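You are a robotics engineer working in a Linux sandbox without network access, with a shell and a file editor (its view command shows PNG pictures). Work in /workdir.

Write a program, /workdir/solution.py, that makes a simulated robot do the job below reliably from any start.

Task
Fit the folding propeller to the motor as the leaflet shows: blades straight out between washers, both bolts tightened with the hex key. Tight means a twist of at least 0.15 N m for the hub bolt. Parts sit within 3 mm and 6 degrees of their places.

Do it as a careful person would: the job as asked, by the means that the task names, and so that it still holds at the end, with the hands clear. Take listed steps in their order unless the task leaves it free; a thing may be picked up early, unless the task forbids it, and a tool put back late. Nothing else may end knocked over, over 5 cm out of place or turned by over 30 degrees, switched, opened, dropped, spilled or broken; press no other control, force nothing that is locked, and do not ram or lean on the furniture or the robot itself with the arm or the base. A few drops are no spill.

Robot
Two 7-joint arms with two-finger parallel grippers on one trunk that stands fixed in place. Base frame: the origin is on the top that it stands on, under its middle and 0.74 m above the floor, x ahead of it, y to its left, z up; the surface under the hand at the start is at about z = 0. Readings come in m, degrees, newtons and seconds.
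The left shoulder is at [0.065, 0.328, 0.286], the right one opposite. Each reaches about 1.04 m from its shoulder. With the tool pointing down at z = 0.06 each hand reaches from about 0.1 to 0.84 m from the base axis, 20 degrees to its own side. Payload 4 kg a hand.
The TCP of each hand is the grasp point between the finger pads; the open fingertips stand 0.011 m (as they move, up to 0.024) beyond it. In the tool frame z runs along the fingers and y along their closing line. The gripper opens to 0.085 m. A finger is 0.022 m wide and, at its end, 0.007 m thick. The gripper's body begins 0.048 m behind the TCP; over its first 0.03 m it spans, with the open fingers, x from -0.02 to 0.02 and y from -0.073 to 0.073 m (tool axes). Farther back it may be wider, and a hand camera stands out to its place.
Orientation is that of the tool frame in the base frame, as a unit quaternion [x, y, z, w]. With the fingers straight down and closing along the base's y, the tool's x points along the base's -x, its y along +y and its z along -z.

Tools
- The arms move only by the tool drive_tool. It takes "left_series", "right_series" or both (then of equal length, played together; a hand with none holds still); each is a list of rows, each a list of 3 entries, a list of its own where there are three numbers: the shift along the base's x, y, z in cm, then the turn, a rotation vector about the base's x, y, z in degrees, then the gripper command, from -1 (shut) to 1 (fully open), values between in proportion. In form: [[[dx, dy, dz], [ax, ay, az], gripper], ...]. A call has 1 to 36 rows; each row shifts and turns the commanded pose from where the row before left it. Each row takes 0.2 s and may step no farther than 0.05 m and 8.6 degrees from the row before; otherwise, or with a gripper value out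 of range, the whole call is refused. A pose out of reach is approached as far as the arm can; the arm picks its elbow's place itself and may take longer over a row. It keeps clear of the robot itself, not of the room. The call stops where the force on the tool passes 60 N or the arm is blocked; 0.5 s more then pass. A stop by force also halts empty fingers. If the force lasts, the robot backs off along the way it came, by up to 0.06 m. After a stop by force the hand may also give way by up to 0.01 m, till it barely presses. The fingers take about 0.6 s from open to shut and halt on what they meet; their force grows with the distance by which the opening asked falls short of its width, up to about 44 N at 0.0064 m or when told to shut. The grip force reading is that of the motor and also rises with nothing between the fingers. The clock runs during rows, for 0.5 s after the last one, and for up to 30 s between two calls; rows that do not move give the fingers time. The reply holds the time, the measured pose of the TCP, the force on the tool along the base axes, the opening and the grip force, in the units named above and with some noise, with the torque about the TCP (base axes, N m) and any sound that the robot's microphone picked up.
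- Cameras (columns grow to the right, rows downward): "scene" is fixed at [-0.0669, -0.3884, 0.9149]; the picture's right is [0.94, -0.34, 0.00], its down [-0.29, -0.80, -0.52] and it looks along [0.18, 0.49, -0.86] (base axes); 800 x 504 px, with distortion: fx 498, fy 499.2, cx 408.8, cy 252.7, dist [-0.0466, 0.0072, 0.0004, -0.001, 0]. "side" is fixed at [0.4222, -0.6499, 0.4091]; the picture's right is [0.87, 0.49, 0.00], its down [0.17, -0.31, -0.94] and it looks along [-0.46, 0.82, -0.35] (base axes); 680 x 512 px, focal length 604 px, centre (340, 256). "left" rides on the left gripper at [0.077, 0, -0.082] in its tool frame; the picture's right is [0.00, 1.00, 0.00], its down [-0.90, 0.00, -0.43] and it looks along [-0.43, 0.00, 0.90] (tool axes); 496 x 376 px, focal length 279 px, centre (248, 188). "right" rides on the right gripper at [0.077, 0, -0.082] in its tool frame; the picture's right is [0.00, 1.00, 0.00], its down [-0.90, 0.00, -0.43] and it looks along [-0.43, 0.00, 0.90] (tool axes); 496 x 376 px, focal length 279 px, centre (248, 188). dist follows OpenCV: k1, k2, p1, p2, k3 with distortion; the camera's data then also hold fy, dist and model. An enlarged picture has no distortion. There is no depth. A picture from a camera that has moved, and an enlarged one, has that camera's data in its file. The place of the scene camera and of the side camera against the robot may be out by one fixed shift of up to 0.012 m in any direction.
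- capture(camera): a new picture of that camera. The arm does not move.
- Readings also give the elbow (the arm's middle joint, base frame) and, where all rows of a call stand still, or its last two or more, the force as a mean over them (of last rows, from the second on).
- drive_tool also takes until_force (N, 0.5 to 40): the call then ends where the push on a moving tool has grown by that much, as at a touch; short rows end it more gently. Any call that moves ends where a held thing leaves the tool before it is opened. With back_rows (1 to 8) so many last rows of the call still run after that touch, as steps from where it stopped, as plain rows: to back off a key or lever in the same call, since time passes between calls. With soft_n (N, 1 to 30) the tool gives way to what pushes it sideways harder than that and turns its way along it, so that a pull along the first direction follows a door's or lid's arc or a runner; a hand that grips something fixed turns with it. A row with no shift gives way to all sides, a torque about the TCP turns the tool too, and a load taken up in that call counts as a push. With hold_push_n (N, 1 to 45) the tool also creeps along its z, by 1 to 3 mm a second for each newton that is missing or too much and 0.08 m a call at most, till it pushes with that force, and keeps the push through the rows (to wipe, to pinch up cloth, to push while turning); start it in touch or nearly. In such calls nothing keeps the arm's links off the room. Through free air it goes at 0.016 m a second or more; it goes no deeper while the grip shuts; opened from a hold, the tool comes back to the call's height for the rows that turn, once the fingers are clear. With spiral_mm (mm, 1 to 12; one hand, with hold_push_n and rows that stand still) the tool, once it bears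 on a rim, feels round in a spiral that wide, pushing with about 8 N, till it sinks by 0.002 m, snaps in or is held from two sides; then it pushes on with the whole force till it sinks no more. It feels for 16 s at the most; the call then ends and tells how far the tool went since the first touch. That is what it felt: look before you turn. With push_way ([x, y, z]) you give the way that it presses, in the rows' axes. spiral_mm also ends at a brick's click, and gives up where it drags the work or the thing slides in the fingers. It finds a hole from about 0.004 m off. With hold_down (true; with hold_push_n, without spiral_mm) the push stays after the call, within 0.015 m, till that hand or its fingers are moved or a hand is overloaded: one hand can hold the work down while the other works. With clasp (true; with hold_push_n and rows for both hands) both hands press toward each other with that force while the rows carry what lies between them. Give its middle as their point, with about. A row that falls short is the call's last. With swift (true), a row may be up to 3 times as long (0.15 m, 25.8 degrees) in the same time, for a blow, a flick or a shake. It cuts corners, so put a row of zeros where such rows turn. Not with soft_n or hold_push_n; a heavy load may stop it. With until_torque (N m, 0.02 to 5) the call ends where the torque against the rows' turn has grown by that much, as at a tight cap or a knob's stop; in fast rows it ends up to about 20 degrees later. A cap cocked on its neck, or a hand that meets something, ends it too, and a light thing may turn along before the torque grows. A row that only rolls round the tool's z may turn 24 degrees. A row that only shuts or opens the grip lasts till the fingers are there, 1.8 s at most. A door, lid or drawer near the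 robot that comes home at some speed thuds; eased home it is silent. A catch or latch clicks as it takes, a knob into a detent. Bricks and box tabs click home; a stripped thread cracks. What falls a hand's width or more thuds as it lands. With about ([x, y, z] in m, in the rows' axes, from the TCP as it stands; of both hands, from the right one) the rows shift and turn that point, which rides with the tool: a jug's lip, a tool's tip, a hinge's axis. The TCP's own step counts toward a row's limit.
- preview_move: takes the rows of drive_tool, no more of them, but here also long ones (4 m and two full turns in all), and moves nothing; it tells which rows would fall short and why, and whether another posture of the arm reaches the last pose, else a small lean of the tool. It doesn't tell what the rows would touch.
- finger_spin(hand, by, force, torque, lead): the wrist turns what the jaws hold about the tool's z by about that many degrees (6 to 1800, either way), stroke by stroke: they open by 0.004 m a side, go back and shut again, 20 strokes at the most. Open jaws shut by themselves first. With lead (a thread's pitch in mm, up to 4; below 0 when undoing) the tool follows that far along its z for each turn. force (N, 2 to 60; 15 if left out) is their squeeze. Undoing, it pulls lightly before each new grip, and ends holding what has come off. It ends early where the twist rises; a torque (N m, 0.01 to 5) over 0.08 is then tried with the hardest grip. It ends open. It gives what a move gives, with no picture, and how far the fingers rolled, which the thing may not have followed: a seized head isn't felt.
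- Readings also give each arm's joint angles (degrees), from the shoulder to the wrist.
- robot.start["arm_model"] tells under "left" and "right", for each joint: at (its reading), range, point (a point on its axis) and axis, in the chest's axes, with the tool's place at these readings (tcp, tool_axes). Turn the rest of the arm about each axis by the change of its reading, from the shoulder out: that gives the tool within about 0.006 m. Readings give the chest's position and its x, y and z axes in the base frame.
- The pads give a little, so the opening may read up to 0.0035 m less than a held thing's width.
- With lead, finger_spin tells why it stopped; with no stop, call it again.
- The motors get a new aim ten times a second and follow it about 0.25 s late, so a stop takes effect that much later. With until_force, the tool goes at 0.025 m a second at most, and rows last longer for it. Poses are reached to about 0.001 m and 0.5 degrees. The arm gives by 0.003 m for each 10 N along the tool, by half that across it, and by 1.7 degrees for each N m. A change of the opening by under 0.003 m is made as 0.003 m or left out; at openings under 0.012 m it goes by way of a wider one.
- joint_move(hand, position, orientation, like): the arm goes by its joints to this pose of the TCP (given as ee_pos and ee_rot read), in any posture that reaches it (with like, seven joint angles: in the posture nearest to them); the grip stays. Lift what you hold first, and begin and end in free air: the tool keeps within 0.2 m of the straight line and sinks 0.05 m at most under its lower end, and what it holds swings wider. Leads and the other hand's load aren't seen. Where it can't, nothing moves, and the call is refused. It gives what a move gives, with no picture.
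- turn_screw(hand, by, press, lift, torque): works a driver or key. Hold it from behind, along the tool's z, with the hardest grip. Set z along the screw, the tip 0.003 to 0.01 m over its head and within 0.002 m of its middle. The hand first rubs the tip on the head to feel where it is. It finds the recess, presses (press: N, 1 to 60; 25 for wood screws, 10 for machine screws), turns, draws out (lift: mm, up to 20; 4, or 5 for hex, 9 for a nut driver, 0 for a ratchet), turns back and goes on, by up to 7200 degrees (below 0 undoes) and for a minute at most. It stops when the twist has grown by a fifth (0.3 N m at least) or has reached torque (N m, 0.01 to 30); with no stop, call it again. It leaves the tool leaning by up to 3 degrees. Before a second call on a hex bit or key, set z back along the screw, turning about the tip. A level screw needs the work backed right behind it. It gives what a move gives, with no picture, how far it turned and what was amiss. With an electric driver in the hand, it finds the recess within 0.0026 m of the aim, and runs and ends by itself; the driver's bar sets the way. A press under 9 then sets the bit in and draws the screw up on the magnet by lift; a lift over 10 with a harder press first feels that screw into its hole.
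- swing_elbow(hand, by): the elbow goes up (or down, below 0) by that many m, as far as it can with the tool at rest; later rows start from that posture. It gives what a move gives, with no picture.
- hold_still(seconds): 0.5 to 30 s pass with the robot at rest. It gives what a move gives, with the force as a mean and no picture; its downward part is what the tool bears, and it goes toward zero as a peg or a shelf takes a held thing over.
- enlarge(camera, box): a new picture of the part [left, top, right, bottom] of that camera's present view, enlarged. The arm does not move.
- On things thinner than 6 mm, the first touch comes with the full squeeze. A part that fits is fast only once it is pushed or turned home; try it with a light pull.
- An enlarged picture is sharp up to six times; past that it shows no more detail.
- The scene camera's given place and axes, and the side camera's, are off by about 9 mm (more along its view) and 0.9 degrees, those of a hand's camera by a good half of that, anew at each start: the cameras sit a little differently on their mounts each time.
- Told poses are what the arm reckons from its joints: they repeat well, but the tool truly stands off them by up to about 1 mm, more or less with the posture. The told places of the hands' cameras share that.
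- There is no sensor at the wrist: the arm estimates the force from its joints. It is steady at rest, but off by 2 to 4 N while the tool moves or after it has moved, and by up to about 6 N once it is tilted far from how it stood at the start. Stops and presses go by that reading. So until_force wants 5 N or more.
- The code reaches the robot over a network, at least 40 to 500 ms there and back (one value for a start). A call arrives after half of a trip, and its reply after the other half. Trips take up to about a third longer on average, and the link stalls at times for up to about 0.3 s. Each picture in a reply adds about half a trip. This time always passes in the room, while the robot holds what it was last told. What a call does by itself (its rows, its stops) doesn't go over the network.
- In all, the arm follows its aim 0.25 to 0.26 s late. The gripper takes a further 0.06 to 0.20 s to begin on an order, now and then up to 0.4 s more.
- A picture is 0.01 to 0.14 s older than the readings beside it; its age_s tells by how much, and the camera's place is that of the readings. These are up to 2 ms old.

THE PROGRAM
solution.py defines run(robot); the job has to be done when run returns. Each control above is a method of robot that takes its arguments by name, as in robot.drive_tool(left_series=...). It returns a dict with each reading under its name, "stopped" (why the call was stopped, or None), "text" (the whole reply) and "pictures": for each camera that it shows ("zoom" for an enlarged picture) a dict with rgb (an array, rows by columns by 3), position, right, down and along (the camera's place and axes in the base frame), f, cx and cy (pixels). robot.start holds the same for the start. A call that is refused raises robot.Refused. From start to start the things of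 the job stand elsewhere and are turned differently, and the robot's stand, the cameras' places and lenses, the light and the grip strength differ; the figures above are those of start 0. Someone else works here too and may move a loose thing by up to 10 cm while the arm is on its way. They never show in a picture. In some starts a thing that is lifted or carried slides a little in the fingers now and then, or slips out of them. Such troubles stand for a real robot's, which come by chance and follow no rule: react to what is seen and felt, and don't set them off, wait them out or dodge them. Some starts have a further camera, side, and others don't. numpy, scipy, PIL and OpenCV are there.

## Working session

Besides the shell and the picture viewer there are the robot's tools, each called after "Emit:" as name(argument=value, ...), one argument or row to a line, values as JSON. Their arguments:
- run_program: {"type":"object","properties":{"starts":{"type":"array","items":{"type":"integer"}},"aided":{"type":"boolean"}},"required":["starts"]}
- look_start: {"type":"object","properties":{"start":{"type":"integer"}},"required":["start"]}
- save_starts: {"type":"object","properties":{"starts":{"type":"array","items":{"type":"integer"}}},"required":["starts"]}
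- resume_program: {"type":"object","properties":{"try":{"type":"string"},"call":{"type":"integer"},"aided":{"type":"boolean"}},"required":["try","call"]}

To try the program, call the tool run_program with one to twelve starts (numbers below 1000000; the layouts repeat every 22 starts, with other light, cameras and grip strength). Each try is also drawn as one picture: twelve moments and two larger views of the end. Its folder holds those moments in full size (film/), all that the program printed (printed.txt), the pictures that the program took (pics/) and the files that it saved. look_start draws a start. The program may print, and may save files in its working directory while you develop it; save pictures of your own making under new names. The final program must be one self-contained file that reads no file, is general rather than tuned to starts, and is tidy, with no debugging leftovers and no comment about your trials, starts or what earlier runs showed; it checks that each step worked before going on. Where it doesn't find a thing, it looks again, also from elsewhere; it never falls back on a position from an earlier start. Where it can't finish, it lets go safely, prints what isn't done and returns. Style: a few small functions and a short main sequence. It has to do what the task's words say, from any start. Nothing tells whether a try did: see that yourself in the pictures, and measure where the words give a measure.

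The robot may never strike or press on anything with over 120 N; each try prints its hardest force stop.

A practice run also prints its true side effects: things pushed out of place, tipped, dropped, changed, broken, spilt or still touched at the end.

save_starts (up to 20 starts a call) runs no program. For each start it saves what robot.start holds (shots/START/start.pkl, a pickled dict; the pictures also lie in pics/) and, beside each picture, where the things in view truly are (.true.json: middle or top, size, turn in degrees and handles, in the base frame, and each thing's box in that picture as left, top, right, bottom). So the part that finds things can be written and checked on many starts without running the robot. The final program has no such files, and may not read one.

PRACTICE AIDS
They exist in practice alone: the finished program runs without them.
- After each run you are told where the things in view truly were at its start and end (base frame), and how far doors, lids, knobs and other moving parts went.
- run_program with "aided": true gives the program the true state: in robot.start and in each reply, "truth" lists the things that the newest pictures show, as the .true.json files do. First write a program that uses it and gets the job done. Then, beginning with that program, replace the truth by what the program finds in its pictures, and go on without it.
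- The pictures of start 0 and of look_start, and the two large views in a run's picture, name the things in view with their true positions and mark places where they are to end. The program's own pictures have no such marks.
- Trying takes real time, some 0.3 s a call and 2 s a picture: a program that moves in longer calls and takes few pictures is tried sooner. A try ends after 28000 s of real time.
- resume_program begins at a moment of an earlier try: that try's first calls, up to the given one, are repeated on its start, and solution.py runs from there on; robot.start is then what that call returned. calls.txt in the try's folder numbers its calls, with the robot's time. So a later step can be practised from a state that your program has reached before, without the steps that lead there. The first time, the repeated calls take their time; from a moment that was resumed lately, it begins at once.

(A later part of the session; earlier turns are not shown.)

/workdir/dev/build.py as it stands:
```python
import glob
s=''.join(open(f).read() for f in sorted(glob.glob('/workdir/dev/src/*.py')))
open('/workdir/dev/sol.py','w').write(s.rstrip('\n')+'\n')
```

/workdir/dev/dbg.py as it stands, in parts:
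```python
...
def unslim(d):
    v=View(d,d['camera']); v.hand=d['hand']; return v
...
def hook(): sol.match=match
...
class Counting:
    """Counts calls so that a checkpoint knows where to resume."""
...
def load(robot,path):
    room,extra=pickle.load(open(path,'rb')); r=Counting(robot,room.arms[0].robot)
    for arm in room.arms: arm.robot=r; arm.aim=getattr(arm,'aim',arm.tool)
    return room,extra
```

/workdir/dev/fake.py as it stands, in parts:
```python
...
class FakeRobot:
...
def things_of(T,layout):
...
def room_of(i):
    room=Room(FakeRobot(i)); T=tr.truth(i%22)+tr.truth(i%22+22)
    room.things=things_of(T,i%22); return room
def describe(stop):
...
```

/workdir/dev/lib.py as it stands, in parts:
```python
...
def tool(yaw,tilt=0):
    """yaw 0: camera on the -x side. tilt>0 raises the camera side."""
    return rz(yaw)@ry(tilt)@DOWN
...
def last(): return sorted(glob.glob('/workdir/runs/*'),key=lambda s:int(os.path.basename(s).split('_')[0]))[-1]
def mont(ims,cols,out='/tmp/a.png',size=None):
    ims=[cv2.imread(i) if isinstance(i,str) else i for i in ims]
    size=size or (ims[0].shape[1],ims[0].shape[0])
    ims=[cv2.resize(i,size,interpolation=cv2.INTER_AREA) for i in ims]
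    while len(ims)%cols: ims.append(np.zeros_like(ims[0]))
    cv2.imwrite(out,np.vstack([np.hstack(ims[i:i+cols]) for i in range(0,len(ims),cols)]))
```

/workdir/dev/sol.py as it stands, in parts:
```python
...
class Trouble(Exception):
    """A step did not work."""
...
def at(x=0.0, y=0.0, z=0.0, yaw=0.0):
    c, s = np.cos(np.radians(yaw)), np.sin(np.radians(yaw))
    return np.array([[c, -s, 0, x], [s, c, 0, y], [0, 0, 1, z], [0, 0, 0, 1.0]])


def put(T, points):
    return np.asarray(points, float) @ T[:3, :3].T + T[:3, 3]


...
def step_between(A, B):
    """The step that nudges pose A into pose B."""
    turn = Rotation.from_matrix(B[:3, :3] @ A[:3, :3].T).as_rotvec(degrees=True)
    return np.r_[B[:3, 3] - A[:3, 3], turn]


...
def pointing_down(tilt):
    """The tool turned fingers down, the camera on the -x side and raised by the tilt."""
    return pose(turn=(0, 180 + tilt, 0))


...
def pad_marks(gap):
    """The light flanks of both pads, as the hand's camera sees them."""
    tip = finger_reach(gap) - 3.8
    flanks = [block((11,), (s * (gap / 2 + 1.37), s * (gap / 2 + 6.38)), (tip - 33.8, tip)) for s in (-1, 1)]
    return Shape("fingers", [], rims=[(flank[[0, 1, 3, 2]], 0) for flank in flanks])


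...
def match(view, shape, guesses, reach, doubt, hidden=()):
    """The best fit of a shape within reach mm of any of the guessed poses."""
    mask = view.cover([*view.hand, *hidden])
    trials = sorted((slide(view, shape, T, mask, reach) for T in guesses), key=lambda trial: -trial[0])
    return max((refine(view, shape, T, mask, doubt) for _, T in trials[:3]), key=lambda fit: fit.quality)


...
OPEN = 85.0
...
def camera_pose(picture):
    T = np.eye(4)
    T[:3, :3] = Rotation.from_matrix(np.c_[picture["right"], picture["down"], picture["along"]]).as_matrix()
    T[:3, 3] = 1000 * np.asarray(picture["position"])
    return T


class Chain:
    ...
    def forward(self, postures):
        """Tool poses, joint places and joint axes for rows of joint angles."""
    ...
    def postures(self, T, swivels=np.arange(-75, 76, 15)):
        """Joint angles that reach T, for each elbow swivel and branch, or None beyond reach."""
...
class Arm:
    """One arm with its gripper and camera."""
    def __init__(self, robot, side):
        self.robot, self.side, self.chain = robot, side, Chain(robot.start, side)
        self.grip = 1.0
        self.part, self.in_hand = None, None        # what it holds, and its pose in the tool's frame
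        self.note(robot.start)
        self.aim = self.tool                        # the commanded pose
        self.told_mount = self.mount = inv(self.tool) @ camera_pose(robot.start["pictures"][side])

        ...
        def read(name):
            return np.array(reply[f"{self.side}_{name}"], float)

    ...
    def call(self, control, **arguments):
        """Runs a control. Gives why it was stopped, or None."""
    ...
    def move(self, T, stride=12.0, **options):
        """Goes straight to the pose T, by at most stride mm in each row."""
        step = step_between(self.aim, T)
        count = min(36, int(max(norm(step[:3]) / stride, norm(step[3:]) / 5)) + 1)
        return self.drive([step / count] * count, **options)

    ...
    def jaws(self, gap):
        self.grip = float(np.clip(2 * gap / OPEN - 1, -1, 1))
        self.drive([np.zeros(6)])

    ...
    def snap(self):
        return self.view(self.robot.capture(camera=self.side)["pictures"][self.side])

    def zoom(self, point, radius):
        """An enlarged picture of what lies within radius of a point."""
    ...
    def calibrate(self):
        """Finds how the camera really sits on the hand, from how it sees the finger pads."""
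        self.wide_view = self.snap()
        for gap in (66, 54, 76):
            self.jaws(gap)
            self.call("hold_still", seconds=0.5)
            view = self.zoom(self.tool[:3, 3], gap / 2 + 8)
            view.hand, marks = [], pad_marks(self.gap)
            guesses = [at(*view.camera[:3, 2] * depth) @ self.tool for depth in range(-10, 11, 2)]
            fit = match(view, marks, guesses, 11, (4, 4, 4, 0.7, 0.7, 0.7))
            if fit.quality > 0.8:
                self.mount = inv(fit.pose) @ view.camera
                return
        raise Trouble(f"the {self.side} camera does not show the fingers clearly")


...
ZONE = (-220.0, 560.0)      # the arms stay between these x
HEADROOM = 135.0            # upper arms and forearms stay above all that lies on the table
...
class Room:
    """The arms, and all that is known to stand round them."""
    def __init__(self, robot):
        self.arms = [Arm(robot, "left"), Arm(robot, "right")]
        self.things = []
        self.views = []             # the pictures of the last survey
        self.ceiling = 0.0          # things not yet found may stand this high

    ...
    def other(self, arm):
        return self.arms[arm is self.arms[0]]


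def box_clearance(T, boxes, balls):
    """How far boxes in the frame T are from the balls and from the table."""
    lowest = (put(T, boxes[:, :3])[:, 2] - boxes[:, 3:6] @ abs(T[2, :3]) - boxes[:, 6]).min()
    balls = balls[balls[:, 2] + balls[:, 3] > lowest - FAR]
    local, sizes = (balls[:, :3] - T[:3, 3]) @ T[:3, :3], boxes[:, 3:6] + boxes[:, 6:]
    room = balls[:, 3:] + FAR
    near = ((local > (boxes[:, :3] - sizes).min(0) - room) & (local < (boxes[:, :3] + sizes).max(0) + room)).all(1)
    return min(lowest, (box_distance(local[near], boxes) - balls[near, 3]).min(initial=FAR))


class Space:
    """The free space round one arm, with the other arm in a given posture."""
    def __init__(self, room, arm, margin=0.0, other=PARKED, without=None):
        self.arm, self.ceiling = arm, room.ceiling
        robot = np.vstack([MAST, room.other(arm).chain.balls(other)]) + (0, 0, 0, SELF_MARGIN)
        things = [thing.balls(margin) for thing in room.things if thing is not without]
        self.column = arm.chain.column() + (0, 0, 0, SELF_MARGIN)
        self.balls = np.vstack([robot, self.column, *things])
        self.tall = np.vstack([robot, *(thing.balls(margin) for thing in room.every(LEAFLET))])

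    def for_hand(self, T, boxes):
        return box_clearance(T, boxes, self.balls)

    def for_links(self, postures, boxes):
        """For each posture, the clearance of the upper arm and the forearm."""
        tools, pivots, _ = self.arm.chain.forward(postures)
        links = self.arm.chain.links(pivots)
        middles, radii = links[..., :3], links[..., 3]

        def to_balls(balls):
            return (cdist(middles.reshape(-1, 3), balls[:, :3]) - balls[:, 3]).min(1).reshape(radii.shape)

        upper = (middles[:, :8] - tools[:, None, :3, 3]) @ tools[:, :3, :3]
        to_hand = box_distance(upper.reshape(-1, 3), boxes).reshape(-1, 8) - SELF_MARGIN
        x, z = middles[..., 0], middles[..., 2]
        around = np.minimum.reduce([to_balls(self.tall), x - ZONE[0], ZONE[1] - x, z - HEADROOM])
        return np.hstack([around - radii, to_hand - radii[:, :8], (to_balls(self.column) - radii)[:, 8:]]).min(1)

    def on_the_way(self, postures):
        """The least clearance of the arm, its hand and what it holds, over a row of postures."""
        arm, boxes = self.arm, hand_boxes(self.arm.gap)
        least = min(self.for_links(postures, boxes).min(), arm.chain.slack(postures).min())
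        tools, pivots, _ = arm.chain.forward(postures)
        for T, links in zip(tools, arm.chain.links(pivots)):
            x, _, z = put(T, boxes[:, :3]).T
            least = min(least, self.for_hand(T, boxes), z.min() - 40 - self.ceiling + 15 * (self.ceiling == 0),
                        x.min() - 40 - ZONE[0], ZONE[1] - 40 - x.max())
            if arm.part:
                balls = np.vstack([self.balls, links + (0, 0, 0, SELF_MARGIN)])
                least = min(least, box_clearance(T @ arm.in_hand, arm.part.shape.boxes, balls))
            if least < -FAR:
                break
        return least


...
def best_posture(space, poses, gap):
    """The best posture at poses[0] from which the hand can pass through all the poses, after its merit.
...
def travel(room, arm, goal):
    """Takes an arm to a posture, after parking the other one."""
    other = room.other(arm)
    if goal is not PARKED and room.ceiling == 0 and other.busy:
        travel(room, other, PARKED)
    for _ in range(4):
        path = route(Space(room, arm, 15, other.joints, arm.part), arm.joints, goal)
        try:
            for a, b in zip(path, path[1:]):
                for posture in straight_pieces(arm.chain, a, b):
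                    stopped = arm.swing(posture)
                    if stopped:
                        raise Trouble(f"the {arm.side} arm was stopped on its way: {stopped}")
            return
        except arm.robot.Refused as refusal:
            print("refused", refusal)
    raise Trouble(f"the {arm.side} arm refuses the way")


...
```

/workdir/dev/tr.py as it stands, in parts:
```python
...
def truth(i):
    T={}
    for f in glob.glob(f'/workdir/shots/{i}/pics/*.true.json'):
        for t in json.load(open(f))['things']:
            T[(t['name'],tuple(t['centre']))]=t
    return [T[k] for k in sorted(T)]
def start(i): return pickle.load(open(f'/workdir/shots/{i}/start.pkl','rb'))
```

Emit:
resume_program(
  try="runs/021_start9",
  call=318,
  aided=true,
)

```text
start 9: the program ran to its end; ended at 746 s after 19 calls; force stops 0; side effects: fp key is still touched; picture: runs/022_start9/film.png
truly, at the start (base frame, m): propeller blade middle [0.175, -0.471, 0.007], turned -169.0 degrees; nylon washer middle [0.295, 0.125, 0.016], turned 90.0 degrees; nylon washer middle [0.248, 0.125, 0.016], turned 90.0 degrees; propeller blade middle [0.183, -0.648, 0.007], turned 168.0 degrees; nylon washer middle [0.295, 0.175, 0.016], turned 90.0 degrees; nylon washer middle [0.248, 0.175, 0.016], turned 90.0 degrees; clamp plate middle [0.324, -0.004, 0.004], turned -25.0 degrees; hub bolt middle [0.205, 0.125, 0.015], turned 90.0 degrees; hub bolt middle [0.205, 0.175, 0.015], turned 90.0 degrees; t-handle hex key middle [0.145, 0.15, 0.066], turned 90.0 degrees
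truly, at the end (base frame, m): propeller blade middle [0.202, -0.064, 0.065], turned 87.0 degrees; propeller blade middle [0.197, -0.336, 0.061], turned -89.0 degrees; clamp plate middle [0.195, -0.2, 0.071], turned 89.0 degrees; hub bolt middle [0.195, -0.173, 0.073], turned -1.0 degrees; hub bolt middle [0.195, -0.227, 0.078], turned -106.0 degrees; t-handle hex key middle [0.195, -0.173, 0.139], turned -41.0 degrees; leaflet middle [-0.112, -0.288, 0.133], turned 92.0 degrees
['stopped', 'text', 'time', 'truth', 'pictures']
yaw -47.9 got -46.8 M 0.75 gap 18.4 [](55.0, 0)(15.0, 0)
yaw -53.9 got -52.6 M 0.96 gap 18.4 []
yaw -59.9 got -58.7 M 0.83 gap 19.2 []
yaw -65.9 got -64.6 M 1.04 gap 19.9 [](40.0, 0)(0.0, 0)
yaw -71.9 got -70.0 M 0.89 gap 20.3 []
yaw -77.9 got -78.1 M 0.91 gap 22.0 []
yaw -83.9 got -84.0 M 1.09 gap 23.2 [](27.0, 0)(-12.0, 1)
yaw -89.9 got -90.0 M 0.99 gap 24.3 []
yaw -95.9 got -96.0 M 1.22 gap 26.0 []
yaw -101.9 got -101.6 M 1.19 gap 26.8 [](15.0, 0)(-24.0, 0)
yaw -107.9 got -107.6 M 1.20 gap 27.6 []
yaw -113.9 got -113.7 M 1.28 gap 29.3 []
yaw -119.9 got -119.3 M 1.43 gap 30.0 [](3.0, 0)(-37.0, 0)
yaw -125.9 got -125.4 M 1.45 gap 31.2 []
```

```bash
cd /workdir
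python3 - <<'EOF'
p='dev/src/e_room.py'
s=open(p).read()
s=s.replace('''def box_clearance(T, boxes, balls):
    """How far boxes in the frame T are from the balls and from the table."""''','''def box_clearance(T, boxes, balls, floor):
    """How far boxes in the frame T are from the balls and from a level floor."""''').replace("    return min(lowest, (box","    return min(lowest - floor, (box")
s=s.replace("self.arm, self.ceiling = arm, room.ceiling","self.arm, self.floor = arm, max(margin, room.unknown)")
s=s.replace("        self.ceiling = 0.0          # things not yet found may stand this high","        self.unknown = 285.0        # things not yet found may stand this high")
s=s.replace("        return box_clearance(T, boxes, self.balls)\n","""        x = put(T, boxes[:, :3])[:, 0]
        return min(box_clearance(T, boxes, self.balls, self.floor), x.min() - 40 - ZONE[0], ZONE[1] - 40 - x.max())
""")
s=s.replace('''            x, _, z = put(T, boxes[:, :3]).T
            least = min(least, self.for_hand(T, boxes), z.min() - 40 - self.ceiling + 15 * (self.ceiling == 0),
                        x.min() - 40 - ZONE[0], ZONE[1] - 40 - x.max())
''','''            least = min(least, self.for_hand(T, boxes))
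''').replace("arm.part.shape.boxes, balls))","arm.part.shape.boxes, balls, self.floor))")
s=s.replace("z - HEADROOM])","z - max(HEADROOM, self.floor)])")
open(p,'w').write(s)
p='dev/src/f_planning.py'
s=open(p).read()
s=s.replace("room.ceiling == 0 and other.busy","other.busy")
open(p,'w').write(s)
p='dev/fake.py'
s=open(p).read()
s=s.replace("room.things=things_of(T,i%22); return room","room.things=things_of(T,i%22); room.unknown=0; return room")
open(p,'w').write(s)
EOF
cat > dev/src/g_finding.py <<'EOF'
# ---------------------------------------------------------------- finding

LOOKOUTS = [[(190, 130, 480), (190, 600, 480)], [(300, 260, 480), (60, 560, 500), (70, 110, 520)]]    # for the left arm


def look_from(room, arm, place):
    """Takes the arm's camera to a place, looking down. Gives its picture, or None if it can't get there."""
    space, options = Space(room, arm, 15), []
    for yaw, lean in product(range(0, 360, 45), (0, -12)):
        T = at(*place, yaw) @ pointing_down(25.6 + lean) @ at(*-arm.mount[:3, 3])
        found = best_posture(space, [T], OPEN)
        if found:
            options.append((found[0] + lean / 4 - 4 * abs(np.sin(np.radians(yaw))) - abs(found[1] - arm.joints).max() / 100,
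                            found[1]))
    if options:
        travel(room, arm, max(options, key=lambda option: option[0])[1])
        return arm.snap()


EOF
python3 dev/build.py
cat > solution.py <<'EOF'
import sys,os; os.environ['OMP_NUM_THREADS']='1'; sys.path.insert(0,'/workdir/dev')
from fake import *
import dbg; dbg.hook()
import sol,pickle,time
def run(robot):
    robot=dbg.Counting(robot); room=Room(robot); T=list(robot.start['truth']); V=[]
    for arm in room.arms: arm.move(at(z=max(0,400-arm.tool[2,3]))@arm.tool,stride=30)
    for arm in room.arms:
        arm.calibrate(); arm.jaws(OPEN)
    for arm,sg in zip(room.arms,(1,-1)):
        for p in LOOKOUTS[0]:
            v=look_from(room,arm,np.array(p)*(1,sg,1))
            if v is None: print('no look',p); continue
            tr_=robot.last['truth']; T+=tr_; V.append(('wide',arm.side,v))
            for t in tr_:
                c=1000*np.array(t['centre'])
                if 'key' in t['name'] and abs(c[1]-sg*p[1])<200:
                    V.append(('tray',arm.side,arm.zoom(put(at(c[0],c[1],0,t['yaw']+90),(-75,0,10)),125))); T+=robot.last['truth']
    pickle.dump(dict(V=V,T=T,mounts=[(a.told_mount,a.mount) for a in room.arms]),open('survey.pkl','wb'))
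    print(robot.n,[v[0] for v in V])
EOF
```

```text
(no output)
```

Emit:
run_program(
  starts=[0,1,2,3],
  aided=true,
)

```text
start 0: the program ran to its end; ended at 14 s after 12 calls; force stops 0; side effects: none; picture: runs/023_start0/film.png
truly, at the start (base frame, m): propeller blade middle [0.197, 0.548, 0.007], turned 4.0 degrees; nylon washer middle [0.055, -0.075, 0.016], turned -90.0 degrees; nylon washer middle [0.102, -0.075, 0.016], turned -90.0 degrees; propeller blade middle [0.192, 0.681, 0.007], turned 6.0 degrees; nylon washer middle [0.055, -0.125, 0.016], turned -90.0 degrees; nylon washer middle [0.102, -0.125, 0.016], turned -90.0 degrees; clamp plate middle [0.099, -0.218, 0.004], turned -146.0 degrees; hub bolt middle [0.145, -0.075, 0.015], turned -90.0 degrees; hub bolt middle [0.171, -0.114, 0.012], turned -83.0 degrees; t-handle hex key middle [0.205, -0.1, 0.066], turned -90.0 degrees; leaflet middle [0.467, 0.18, 0.133], turned -84.0 degrees; tape measure middle [0.52, -0.27, 0.033], turned -107.0 degrees
truly, at the end (base frame, m): propeller blade middle [0.197, 0.548, 0.007], turned 4.0 degrees; nylon washer middle [0.055, -0.075, 0.016], turned -90.0 degrees; nylon washer middle [0.102, -0.075, 0.016], turned -90.0 degrees; propeller blade middle [0.192, 0.681, 0.007], turned 6.0 degrees; nylon washer middle [0.055, -0.125, 0.016], turned -90.0 degrees; nylon washer middle [0.102, -0.125, 0.016], turned -90.0 degrees; clamp plate middle [0.099, -0.218, 0.004], turned -146.0 degrees; hub bolt middle [0.145, -0.075, 0.015], turned -90.0 degrees; hub bolt middle [0.171, -0.114, 0.012], turned -83.0 degrees; leaflet middle [0.467, 0.18, 0.133], turned -84.0 degrees; t-handle hex key middle [0.205, -0.1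, 0.066], turned -90.0 degrees
no look (190, 130, 480)
no look (190, 600, 480)
no look (190, 130, 480)
no look (190, 600, 480)
12 []

start 1: the program ran to its end; ended at 11 s after 12 calls; force stops 0; side effects: none; picture: runs/023_start1/film.png
truly, at the start (base frame, m): propeller blade middle [0.184, -0.017, 0.007], turned 163.0 degrees; nylon washer middle [0.245, 0.575, 0.016], turned 90.0 degrees; nylon washer middle [0.198, 0.575, 0.016], turned 90.0 degrees; propeller blade middle [0.203, -0.157, 0.007], turned -12.0 degrees; nylon washer middle [0.245, 0.625, 0.016], turned 90.0 degrees; nylon washer middle [0.198, 0.625, 0.016], turned 90.0 degrees; clamp plate middle [0.262, 0.17, 0.004], turned -158.0 degrees; hub bolt middle [0.137, 0.566, 0.012], turned 32.0 degrees; hub bolt middle [0.158, 0.605, 0.012], turned -40.0 degrees; t-handle hex key middle [0.095, 0.6, 0.066], turned 90.0 degrees; tape measure middle [-0.22, 0.77, 0.033], turned 73.0 degrees
truly, at the end (base frame, m): propeller blade middle [0.184, -0.017, 0.007], turned 163.0 degrees; nylon washer middle [0.245, 0.575, 0.016], turned 90.0 degrees; nylon washer middle [0.198, 0.575, 0.016], turned 90.0 degrees; propeller blade middle [0.203, -0.157, 0.007], turned -12.0 degrees; nylon washer middle [0.245, 0.625, 0.016], turned 90.0 degrees; nylon washer middle [0.198, 0.625, 0.016], turned 90.0 degrees; clamp plate middle [0.262, 0.17, 0.004], turned -158.0 degrees; hub bolt middle [0.137, 0.566, 0.012], turned 32.0 degrees; hub bolt middle [0.158, 0.605, 0.012], turned -40.0 degrees; t-handle hex key middle [0.095, 0.6, 0.066], turned 90.0 degrees
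no look (190, 130, 480)
no look (190, 600, 480)
no look (190, 130, 480)
no look (190, 600, 480)
12 []

start 2: the program ran to its end; ended at 10 s after 12 calls; force stops 0; side effects: none; picture: runs/023_start2/film.png
truly, at the start (base frame, m): propeller blade middle [0.226, 0.511, 0.007], turned -34.0 degrees; nylon washer middle [0.055, -0.075, 0.016], turned -90.0 degrees; nylon washer middle [0.122, -0.071, 0.012], turned -87.0 degrees; propeller blade middle [0.135, 0.707, 0.007], turned 24.0 degrees; nylon washer middle [0.055, -0.125, 0.016], turned -90.0 degrees; nylon washer middle [0.102, -0.125, 0.016], turned -90.0 degrees; clamp plate middle [0.032, 0.178, 0.004], turned 147.0 degrees; hub bolt middle [0.168, -0.077, 0.012], turned 68.0 degrees; hub bolt middle [0.145, -0.125, 0.015], turned -90.0 degrees; leaflet middle [0.39, 0.186, 0.133], turned -94.0 degrees; t-handle hex key middle [0.205, -0.1, 0.066], turned -90.0 degrees; washer carton middle [0.545, 0.755, 0.035], turned -86.0 degrees
truly, at the end (base frame, m): propeller blade middle [0.226, 0.511, 0.007], turned -34.0 degrees; nylon washer middle [0.055, -0.075, 0.016], turned -90.0 degrees; nylon washer middle [0.122, -0.071, 0.012], turned -87.0 degrees; propeller blade middle [0.135, 0.707, 0.007], turned 24.0 degrees; nylon washer middle [0.055, -0.125, 0.016], turned -90.0 degrees; nylon washer middle [0.102, -0.125, 0.016], turned -90.0 degrees; clamp plate middle [0.032, 0.178, 0.004], turned 147.0 degrees; hub bolt middle [0.168, -0.077, 0.012], turned 68.0 degrees; hub bolt middle [0.145, -0.125, 0.015], turned -90.0 degrees; leaflet middle [0.39, 0.186, 0.133], turned -94.0 degrees; t-handle hex key middle [0.205, -0.1, 0.066], turned -90.0 degrees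; washer carton middle [0.545, 0.755, 0.035], turned -86.0 degrees
no look (190, 130, 480)
no look (190, 600, 480)
no look (190, 130, 480)
no look (190, 600, 480)
12 []

start 3: the program crashed; ended at 9 s after 12 calls; force stops 0; side effects: none; picture: runs/023_start3/film.png
truly, at the start (base frame, m): propeller blade middle [0.262, 0.03, 0.007], turned -13.0 degrees; nylon washer middle [0.055, -0.575, 0.016], turned -90.0 degrees; nylon washer middle [0.102, -0.575, 0.016], turned -90.0 degrees; propeller blade middle [0.245, 0.218, 0.007], turned 47.0 degrees; nylon washer middle [0.055, -0.625, 0.016], turned -90.0 degrees; nylon washer middle [0.102, -0.625, 0.016], turned -90.0 degrees; clamp plate middle [0.056, -0.119, 0.004], turned -58.0 degrees; hub bolt middle [0.145, -0.575, 0.015], turned -90.0 degrees; hub bolt middle [0.164, -0.625, 0.012], turned -15.0 degrees; leaflet middle [0.431, -0.37, 0.133], turned -78.0 degrees; t-handle hex key middle [0.205, -0.6, 0.066], turned -90.0 degrees
truly, at the end (base frame, m): propeller blade middle [0.262, 0.03, 0.007], turned -13.0 degrees; nylon washer middle [0.055, -0.575, 0.016], turned -90.0 degrees; nylon washer middle [0.102, -0.575, 0.016], turned -90.0 degrees; propeller blade middle [0.245, 0.218, 0.007], turned 47.0 degrees; nylon washer middle [0.055, -0.625, 0.016], turned -90.0 degrees; nylon washer middle [0.102, -0.625, 0.016], turned -90.0 degrees; clamp plate middle [0.056, -0.119, 0.004], turned -58.0 degrees; hub bolt middle [0.145, -0.575, 0.015], turned -90.0 degrees; hub bolt middle [0.164, -0.625, 0.012], turned -15.0 degrees; leaflet middle [0.431, -0.37, 0.133], turned -78.0 degrees; t-handle hex key middle [0.205, -0.6, 0.066], turned -90.0 degrees
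Traceback (most recent call last):
  File "solution.py", line 9, in run
    arm.calibrate(); arm.jaws(OPEN)
    ~~~~~~~~~~~~~^^
  File "/workdir/dev/sol.py", line 582, in calibrate
    raise Trouble(f"the {self.side} camera does not show the fingers clearly")
sol.Trouble: the left camera does not show the fingers clearly
```

```bash
cd /workdir; python3 -c "
import sys; sys.path.insert(0,'dev')
from lib import *
f=sorted(glob.glob('runs/023_start*/dbg/*.jpg'))
print(len(f))
mont(f,3,size=(660,500))
"
```

```text
9
```

View /tmp/a.png

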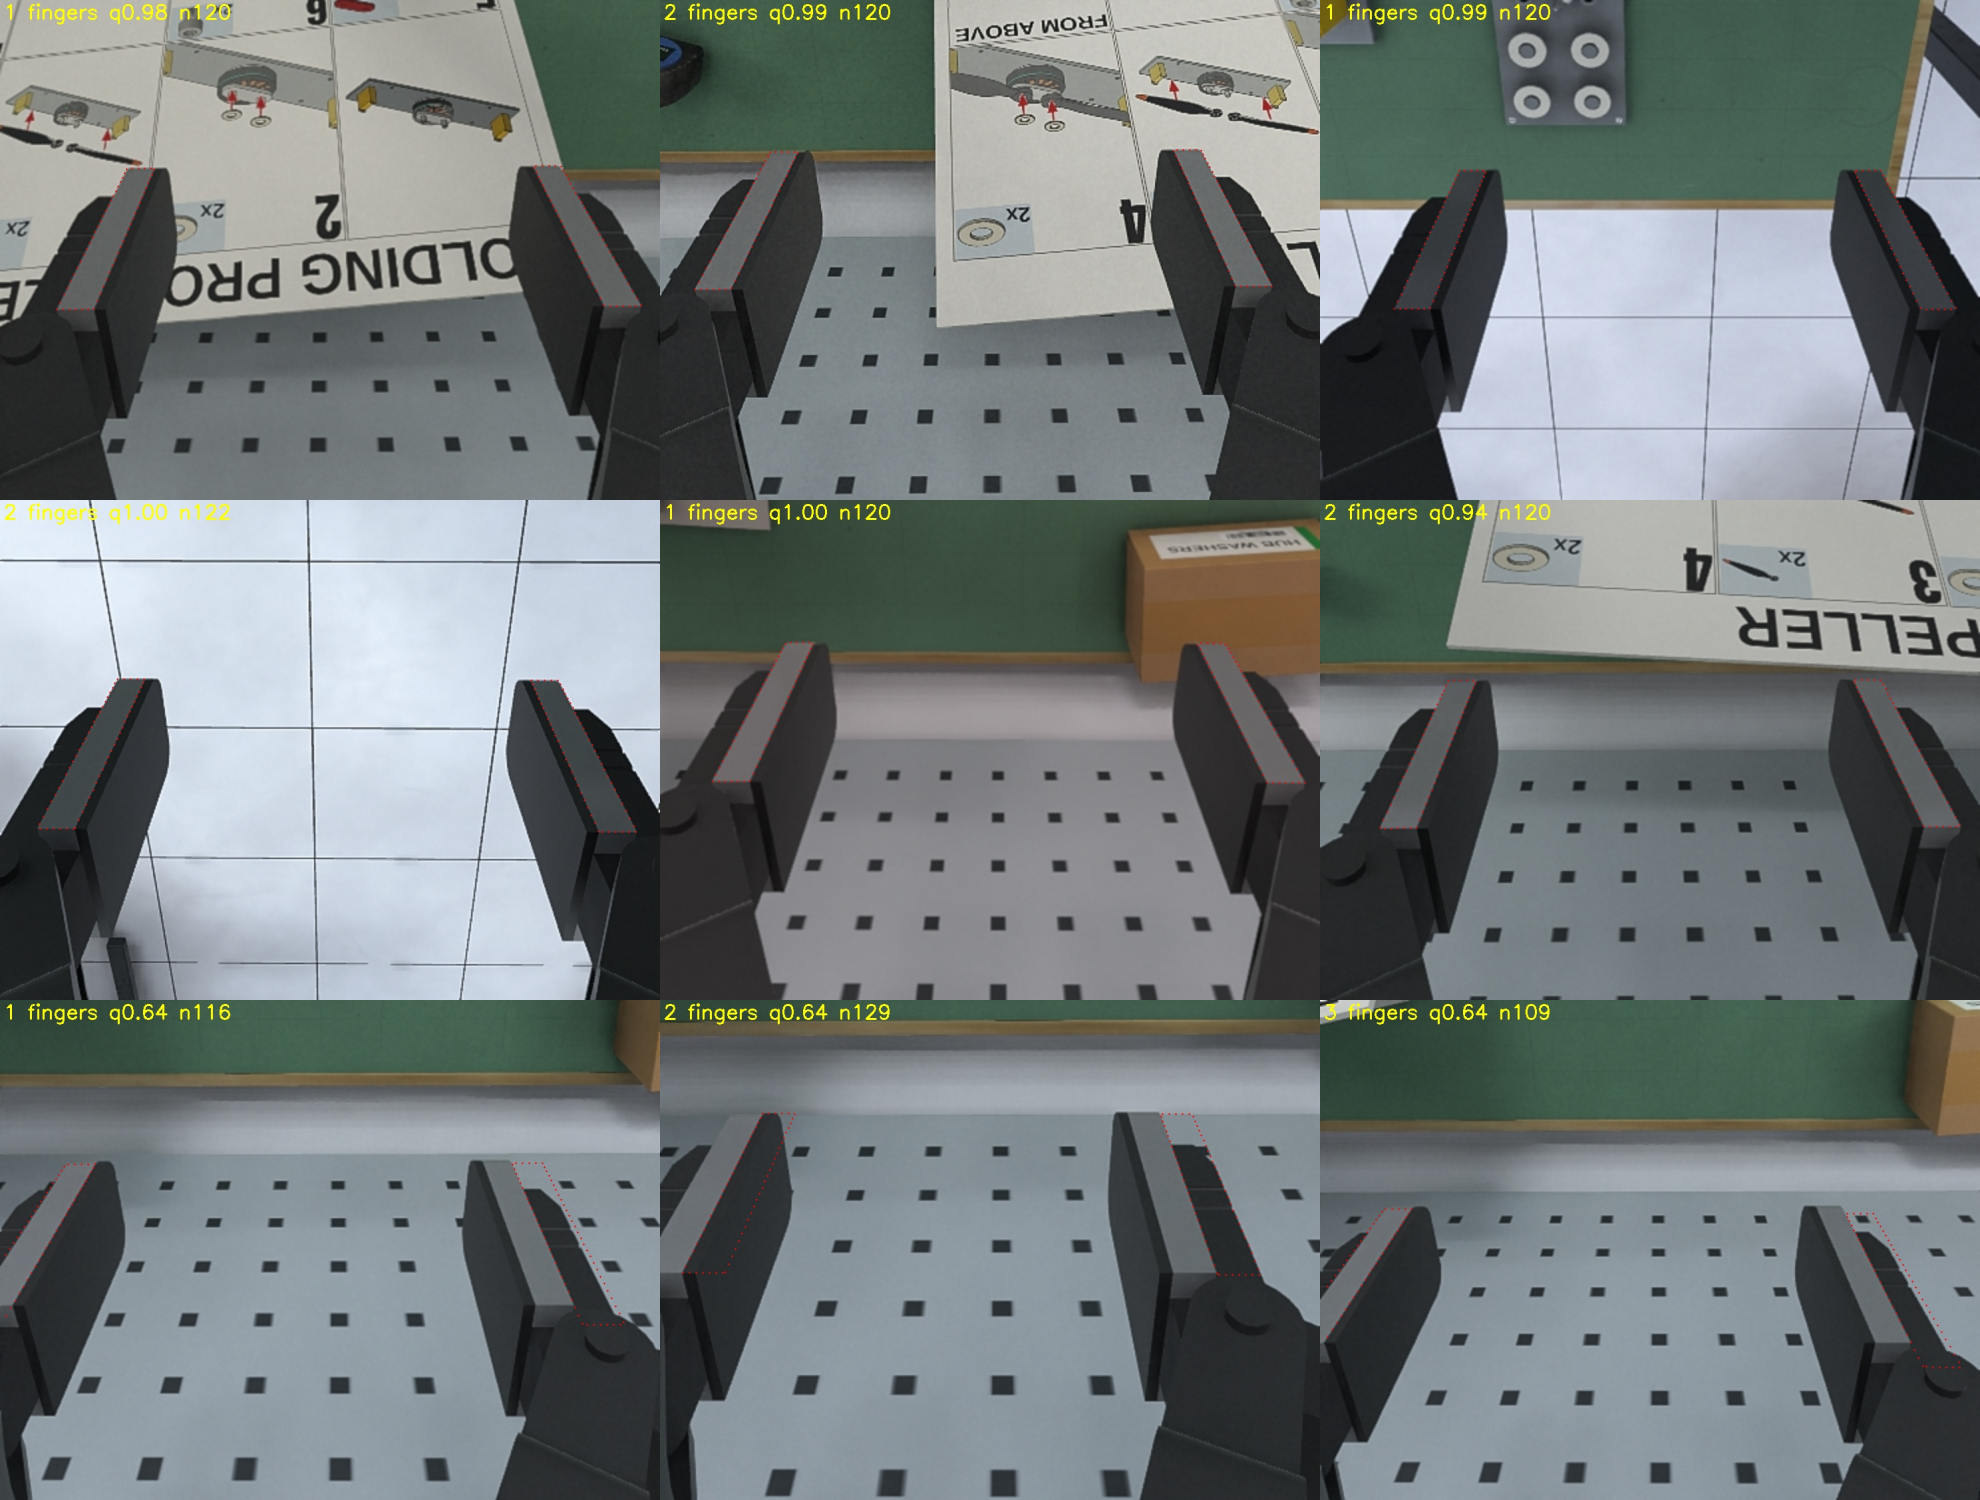

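```bash
cd /workdir; python3 - <<'EOF'
p='dev/src/e_room.py'
s=open(p).read()
s=s.replace("z - max(HEADROOM, self.floor)])","z - HEADROOM])")
open(p,'w').write(s)
p='dev/src/d_arms.py'
s=open(p).read()
a=s.index("        for gap in (66, 54, 76)"); b=s.index('        raise Trouble(f"the {self.side} camera')
s=s[:a]+'''        for gap in (66, 58, 74, 66):
            self.jaws(gap)
            self.call("hold_still", seconds=0.5)
            view = self.zoom(self.tool[:3, 3], gap / 2 + 12)
            view.hand = []
            guesses = [at(*view.camera[:3, 2] * depth) @ self.tool for depth in range(-16, 17, 2)]
            fit = match(view, pad_marks(self.gap), guesses, 20, (4, 4, 4, 0.7, 0.7, 0.7))
            self.mount = inv(fit.pose) @ view.camera
            if fit.quality > 0.85:
                return
            self.mount[:3, :3] = self.told_mount[:3, :3]
'''+s[b:]
s=s.replace("self.told_mount = self.mount = inv(self.tool) @ camera_pose(robot.start[\"pictures\"][side])","self.told_mount = inv(self.tool) @ camera_pose(robot.start[\"pictures\"][side])\n        self.mount = self.told_mount.copy()")
open(p,'w').write(s)
EOF
python3 dev/build.py; cd dev; cat > c9.py <<'EOF'
from dbg import *
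import glob,time
for f in sorted(glob.glob('../runs/023*/dbg/*.pkl')+glob.glob('../runs/013*/dbg/*fingers.pkl')):
    d=pickle.load(open(f,'rb')); v=unslim(d['view']); T=d['guesses'][5]
    gap=66 if not(f.count('start3') or '013' in f) else {1:66,2:54,3:76,4:66}[int(f[-13])]
    gap+=.3
    t=time.time(); fit=sol.match(v,pad_marks(gap),[at(*v.camera[:3,2]*k)@T for k in range(-16,17,2)],20,d['doubt'])
    print(f,'%.2f %.2f'%(d['fit'][1],fit.quality),step_between(inv(T)@v.camera,inv(fit.pose)@v.camera),'%.1fs'%(time.time()-t))
EOF
python3 c9.py
cat > p3.py <<'EOF'
from fake import *
import sol,time
np.set_printoptions(precision=0,suppress=True,linewidth=150)
def swing(self,q):
    self.joints=q; self.tool=self.aim=self.chain.forward(q[None])[0][0]; print('    swing',self.side,q,self.tool[:3,3])
Arm.swing=swing; Arm.snap=lambda s:1
for i in (0,9):
    room=Room(FakeRobot(i)); room.arms[0].robot.Refused=KeyError
    for arm in room.arms:
        T=at(z=400-arm.tool[2,3])@arm.tool; Q=arm.chain.postures(T); arm.joints=Q[np.argmin(abs(Q-arm.joints).max(1))]; arm.tool=T
    for rnd in LOOKOUTS:
      for arm,sg in zip(room.arms,(1,-1)):
        for p in rnd:
            t=time.time(); print(arm.side,p,look_from(room,arm,np.array(p)*(1,sg,1)),'%.1fs'%(time.time()-t))
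EOF
python3 p3.py
```

```text
../runs/013_start9/dbg/001_fingers.pkl 0.69 0.72 [ 5.63 -2.75  2.66 -0.11 -0.49 -0.32] 0.1s
../runs/013_start9/dbg/002_fingers.pkl 0.70 0.69 [ 5.41 -2.57  0.72 -0.02 -0.16 -0.28] 0.2s
../runs/013_start9/dbg/003_fingers.pkl 1.00 0.96 [ 3.96 -3.51  3.15 -0.1  -0.32 -0.37] 0.2s
../runs/013_start9/dbg/004_fingers.pkl 0.99 0.99 [ 4.84 -0.63 -0.72  0.4   0.31 -0.5 ] 0.2s
../runs/023_start0/dbg/001_fingers.pkl 0.98 0.98 [ 1.54 -2.4  -4.41 -0.12  0.81  0.26] 0.2s
../runs/023_start0/dbg/002_fingers.pkl 0.99 0.99 [ 0.39  1.14 -5.63 -0.13 -0.12  0.3 ] 0.2s
../runs/023_start1/dbg/001_fingers.pkl 0.99 0.99 [ 5.34 -3.09 -6.43  0.04  0.12  0.14] 0.2s
../runs/023_start1/dbg/002_fingers.pkl 1.00 1.00 [ 2.14 -0.2  -1.35  0.48  0.23  0.07] 0.2s
../runs/023_start2/dbg/001_fingers.pkl 1.00 1.00 [-1.91 -1.91 -4.32  0.37 -0.21 -0.03] 0.2s
../runs/023_start2/dbg/002_fingers.pkl 0.94 0.96 [ 4.02 -2.37 -3.47  0.05  0.25  0.13] 0.2s
../runs/023_start3/dbg/001_fingers.pkl 0.64 0.96 [-0.26  8.68 -2.34  0.45  0.2   0.44] 0.2s
../runs/023_start3/dbg/002_fingers.pkl 0.64 0.96 [-0.36  8.58 -2.57  0.49  0.23  0.35] 0.2s
../runs/023_start3/dbg/003_fingers.pkl 0.64 0.99 [-0.24  8.81 -2.59  0.43  0.2   0.54] 0.2s
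    swing right [ 43.   7.  24.  67.  -6.  95. 100.] [ 436. -150.  488.]
    swing right [ 39.  -6.  48.  70. -13.  95.  67.] [ 429. -331.  555.]
    swing right [ 36. -19.  71.  72. -19.  95.  33.] [ 356. -510.  575.]
    swing right [ 32. -32.  95.  75. -25.  95.   0.] [ 237. -659.  536.]
    swing left [ 82. -17.  36.  92.  18.  98. 135.] [305. 244. 450.]
    swing left [ 49.  -7.   3.  92.  10.  99. 134.] [267. 190. 427.]
    swing left [-15.  14. -62.  91.  -6.  99. 132.] [224. 130. 374.]
left (190, 130, 480) 1 0.2s
    swing left [ 11.  11. -70. 102. -12.  99. 129.] [ 35. 129. 357.]
    swing left [ 36.   8. -77. 113. -17.  98. 126.] [-79. 250. 341.]
    swing left [ 62.   5. -85. 123. -23.  97. 123.] [-64. 403. 330.]
    swing left [ 88.   2. -93. 134. -29.  96. 120.] [ 59. 489. 324.]
    swing left [110.   3. -98. 126. -41.  86. 123.] [ 50. 580. 334.]
    swing left [ 150.    8. -118.  103.  -18.   82.   95.] [156. 600. 374.]
left (190, 600, 480) 1 1.2s
    swing left [144. -11. -90. 104. -20.  86.  82.] [ 25. 599. 319.]
    swing left [138. -30. -63. 105. -22.  91.  69.] [-71. 539. 333.]
    swing left [133. -50. -35. 107. -23.  96.  57.] [-93. 473. 391.]
    swing left [127. -69.  -8. 108. -25. 100.  44.] [-48. 438. 449.]
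    swing left [103. -60.  18.  99. -25.  99.  33.] [ -3. 307. 555.]
    swing left [ 79. -51.  44.  91. -25.  98.  22.] [166. 268. 598.]
    swing left [ 56. -41.  69.  83. -25.  96.  11.] [306. 418. 580.]
    swing left [ 32. -32.  95.  75. -25.  95.   0.] [237. 659. 536.]
    swing right [ 20. -20.  56.  79. -20.  96.  33.] [ 323. -466.  564.]
    swing right [  8.  -9.  17.  83. -16.  97.  66.] [ 353. -296.  494.]
    swing right [ -3.   3. -22.  87. -11.  98.  99.] [ 310. -183.  408.]
    swing right [-15.  14. -61.  91.  -6.  99. 132.] [ 224. -130.  374.]
right (190, 130, 480) 1 2.4s
    swing right [ -5.  26. -75.  91. -19.  96. 133.] [103. -48. 414.]
    swing right [  6.  37. -88.  91. -32.  92. 134.] [ -9. -46. 509.]
    swing right [  16.   49. -102.   91.  -45.   89.  136.] [ -51. -100.  634.]
    swing right [  26.   60. -115.   91.  -58.   85.  137.] [   3. -160.  750.]
    swing right [  41.   51. -117.   98.  -60.   91.  137.] [ -62. -290.  719.]
    swing right [  55.   42. -120.  106.  -61.   97.  137.] [ -51. -413.  675.]
    swing right [  84.   23. -125.  122.  -65.  108.  138.] [ 110. -530.  590.]
    swing right [ 149.    8. -119.  103.  -18.   82.   95.] [ 156. -600.  374.]
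right (190, 600, 480) 1 2.9s
    swing right [142.  -1. -90.  92. -13.  99.  71.] [ -24. -571.  398.]
    swing right [134. -10. -61.  81.  -8. 117.  47.] [-102. -451.  472.]
    swing right [130. -23. -35.  80.  -5. 114.  45.] [-116. -360.  513.]
    swing right [126. -35.  -9.  80.  -2. 110.  43.] [ -43. -276.  570.]
    swing right [102. -34.  17.  79.  -8. 106.  33.] [  74. -190.  593.]
    swing right [ 79. -34.  43.  77. -14. 103.  22.] [ 241. -234.  598.]
    swing right [ 55. -33.  69.  76. -19.  99.  11.] [ 332. -424.  579.]
    swing right [ 32. -32.  95.  75. -25.  95.   0.] [ 237. -659.  536.]
    swing left [  8. -17.  40.  84. -10.  94. -17.] [312. 462. 513.]
    swing left [-16.  -3. -14.  94.   4.  94. -35.] [326. 357. 394.]
    swing left [-40.  12. -69. 103.  19.  93. -52.] [301. 312. 321.]
    swing left [ -63.   26. -124.  112.   34.   92.  -69.] [291. 281. 334.]
    swing left [ -76.   36. -156.  119.   39.   91.  -82.] [266. 260. 374.]
left (300, 260, 480) 1 2.3s
    swing left [ -42.   31. -152.  113.   30.   95.  -51.] [162. 168. 377.]
    swing left [  -8.   27. -148.  107.   21.   98.  -21.] [ 29. 163. 388.]
    swing left [  27.   22. -144.  102.   12.  102.   10.] [-73. 243. 405.]
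    swing left [  61.   17. -139.   96.    3.  106.   40.] [-98. 370. 427.]
    swing left [ 128.    7. -111.   98.  -16.   97.  120.] [ 26. 560. 394.]
left (60, 560, 500) 1 0.8s
    swing left [  75.   36. -135.  107.    4.   82.  158.] [-140.  406.  406.]
    swing left [  65.   25. -105.  112.   -7.  102.  149.] [-46. 335. 363.]
    swing left [  14.   21. -106.  103.   -7.  100.  128.] [-47. 202. 384.]
    swing left [ -37.   17. -108.   95.   -8.   98.  106.] [104. 110. 414.]
left (70, 110, 520) 1 0.8s
    swing left [-19.   5. -57.  90. -12.  97.  80.] [234. 113. 398.]
    swing left [ -2.  -7.  -7.  85. -17.  96.  53.] [333. 217. 473.]
    swing left [ 15. -20.  44.  80. -21.  96.  27.] [331. 417. 569.]
    swing left [ 32. -32.  95.  75. -25.  95.   0.] [237. 659. 536.]
    swing right [ 20. -22.  65.  81. -18.  97.  -9.] [ 288. -517.  538.]
    swing right [  7. -11.  35.  86. -12. 100. -17.] [ 311. -408.  476.]
    swing right [-18.   9. -26.  98.   1. 105. -35.] [ 257. -312.  350.]
    swing right [-43.  30. -86. 109.  14. 110. -52.] [ 192. -332.  327.]
    swing right [ -68.   50. -146.  121.   27.  115.  -70.] [ 195. -393.  327.]
    swing right [ -75.   36. -156.  119.   39.   91.  -83.] [ 266. -260.  374.]
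right (300, 260, 480) 1 0.3s
    swing right [ -39.   31. -150.  119.   25.   91.  -46.] [ 134. -184.  339.]
    swing right [  -2.   26. -143.  118.   12.   92.  -10.] [   3. -224.  326.]
    swing right [  35.   22. -136.  118.   -2.   92.   27.] [ -54. -340.  332.]
    swing right [  72.   17. -130.  117.  -16.   92.   63.] [ -14. -463.  350.]
    swing right [ 127.    7. -112.   98.  -16.   97.  120.] [  26. -560.  394.]
right (60, 560, 500) 1 0.5s
    swing right [ 101.   23. -124.  115.  -26.   92.  141.] [  57. -512.  404.]
    swing right [  74.   42. -125.  101.  -16.  102.  130.] [ -49. -386.  476.]
    swing right [  48.   60. -127.   87.   -5.  112.  118.] [ -11. -203.  500.]
    swing right [   6.   39. -117.   91.   -7.  105.  112.] [   1. -164.  473.]
    swing right [ -36.   17. -108.   95.   -8.   98.  106.] [ 104. -110.  414.]
right (70, 110, 520) 1 1.0s
    swing right [ 75. -30.  83.  83.   1.  97.  68.] [ 364. -446.  441.]
    swing right [ 32. -32.  95.  75. -25.  95.   0.] [ 237. -659.  537.]
    swing left [-15.  14. -61.  91.  -6.  99. 132.] [224. 130. 374.]
left (190, 130, 480) 1 0.1s
    swing left [  2.  18. -73.  92. -21. 103. 127.] [ 45.  86. 425.]
    swing left [ 19.  22. -85.  93. -36. 107. 121.] [-97. 160. 504.]
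    swing left [ 36.  25. -97.  94. -51. 111. 116.] [-136.  291.  597.]
    swing left [  53.   29. -108.   95.  -65.  115.  110.] [-70. 393. 687.]
    swing left [  84.   18. -129.   61.  -16.  112.   89.] [-123.  478.  627.]
    swing left [ 117.   13. -123.   82.  -17.   97.   92.] [-14. 608. 507.]
    swing left [ 150.    8. -118.  103.  -18.   82.   95.] [156. 600. 374.]
left (190, 600, 480) 1 2.0s
    swing left [137. -11. -86. 105. -15.  89.  77.] [-34. 551. 320.]
    swing left [124. -30. -54. 107. -11.  96.  59.] [-98. 415. 353.]
    swing left [ 93. -36.  -6. 114. -18.  93.  21.] [-57. 244. 391.]
    swing left [ 78. -35.  19. 105. -20.  94.  16.] [ 64. 170. 477.]
    swing left [ 62. -34.  44.  95. -22.  94.  10.] [234. 231. 534.]
    swing left [ 47. -33.  70.  85. -23.  95.   5.] [323. 427. 552.]
    swing left [ 32. -32.  95.  75. -25.  95.   0.] [237. 659. 536.]
    swing right [ 20. -20.  56.  79. -20.  96.  33.] [ 323. -466.  564.]
    swing right [  8.  -9.  17.  83. -16.  97.  66.] [ 352. -296.  494.]
    swing right [ -3.   3. -22.  87. -11.  98.  99.] [ 310. -182.  408.]
    swing right [-15.  14. -61.  91.  -6.  99. 132.] [ 224. -130.  374.]
right (190, 130, 480) 1 1.1s
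    swing right [ 10.  23. -87.  92.  -2.  97. 135.] [ 49. -70. 387.]
    swing right [  35.   32. -112.   92.    2.   94.  138.] [-111. -146.  431.]
    swing right [  60.   41. -138.   92.    6.   92.  141.] [-157. -300.  497.]
    swing right [  85.   50. -163.   92.   11.   89.  143.] [ -70. -415.  569.]
    swing right [ 117.   29. -140.   98.   -4.   86.  119.] [  10. -560.  469.]
    swing right [ 150.    8. -118.  103.  -18.   82.   95.] [ 156. -600.  374.]
right (190, 600, 480) 1 2.2s
    swing right [140. -10. -85. 108. -18.  93.  75.] [  12. -540.  317.]
    swing right [130. -29. -53. 113. -17. 103.  55.] [ -22. -451.  333.]
    swing right [105. -29. -16. 103. -19. 101.  41.] [-104. -287.  429.]
    swing right [ 93. -30.   3.  99. -20. 100.  34.] [ -44. -194.  481.]
    swing right [ 81. -30.  21.  94. -21.  99.  27.] [  73. -153.  526.]
    swing right [ 69. -31.  40.  89. -22.  98.  20.] [ 207. -194.  557.]
    swing right [ 56. -31.  58.  84. -23.  97.  14.] [ 306. -316.  570.]
    swing right [ 44. -32.  77.  80. -24.  96.   7.] [ 323. -489.  562.]
    swing right [ 32. -32.  95.  75. -25.  95.   0.] [ 237. -659.  537.]
    swing left [  6. -15.  34.  84.  -8.  92. -24.] [335. 458. 510.]
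    swing left [-20.   2. -26.  92.   9.  89. -47.] [369. 346. 376.]
    swing left [-46.  20. -87. 101.  26.  86. -71.] [356. 265. 318.]
    swing left [ -72.   37. -147.  110.   43.   83.  -94.] [328. 208. 423.]
    swing left [ -76.   36. -156.  119.   39.   91.  -82.] [266. 260. 374.]
left (300, 260, 480) 1 1.1s
    swing left [ -24.   29. -146.  117.   23.   92.  -34.] [ 92. 176. 339.]
    swing left [  27.   22. -136.  115.    6.   94.   15.] [-48. 275. 335.]
    swing left [  79.   15. -126.  113.  -10.   95.   63.] [-30. 443. 351.]
    swing left [ 130.    8. -116.  111.  -27.   97.  111.] [135. 524. 379.]
    swing left [ 128.    7. -111.   98.  -16.   97.  120.] [ 26. 560. 394.]
left (60, 560, 500) 1 0.3s
    swing left [ 100.   37. -144.   89.   -1.  114.  125.] [-19. 393. 501.]
    swing left [  32.   27. -126.   92.   -5.  106.  116.] [-91. 254. 462.]
    swing left [  -2.   22. -117.   93.   -6.  102.  111.] [-29. 152. 438.]
    swing left [ -36.   17. -108.   95.   -8.   98.  106.] [104. 110. 414.]
left (70, 110, 520) 1 0.3s
    swing left [-19.   5. -57.  90. -12.  97.  80.] [235. 113. 399.]
    swing left [ -2.  -7.  -6.  85. -17.  96.  53.] [333. 218. 473.]
    swing left [ 15. -20.  44.  80. -21.  96.  27.] [331. 417. 570.]
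    swing left [ 32. -32.  95.  75. -25.  95.   0.] [237. 659. 536.]
    swing right [  7. -19.  39.  83. -10.  88. -20.] [ 333. -484.  544.]
    swing right [-17.  -6. -16.  90.   5.  82. -41.] [ 402. -354.  439.]
    swing right [-42.   6. -72.  98.  20.  75. -61.] [ 409. -241.  353.]
    swing right [ -66.   19. -128.  105.   34.   68.  -82.] [ 363. -126.  393.]
    swing right [ -76.   36. -156.  119.   39.   91.  -82.] [ 266. -260.  374.]
right (300, 260, 480) 1 0.2s
    swing right [ -35.   34. -150.  116.   28.   91.  -40.] [ 138. -162.  357.]
    swing right [   5.   31. -144.  113.   18.   91.    2.] [ -12. -185.  355.]
    swing right [  45.   29. -138.  110.    7.   92.   44.] [ -94. -305.  365.]
    swing right [  86.   26. -132.  107.   -4.   92.   87.] [ -63. -447.  386.]
    swing right [ 128.    7. -111.   98.  -16.   97.  120.] [  26. -560.  394.]
right (60, 560, 500) 1 0.5s
    swing right [  64.   27. -136.  101.   -5.  106.   97.] [ -52. -381.  428.]
    swing right [  14.   22. -122.   98.   -6.  102.  101.] [ -76. -221.  422.]
    swing right [ -36.   17. -108.   95.   -8.   98.  106.] [ 104. -110.  414.]
right (70, 110, 520) 1 0.6s
```

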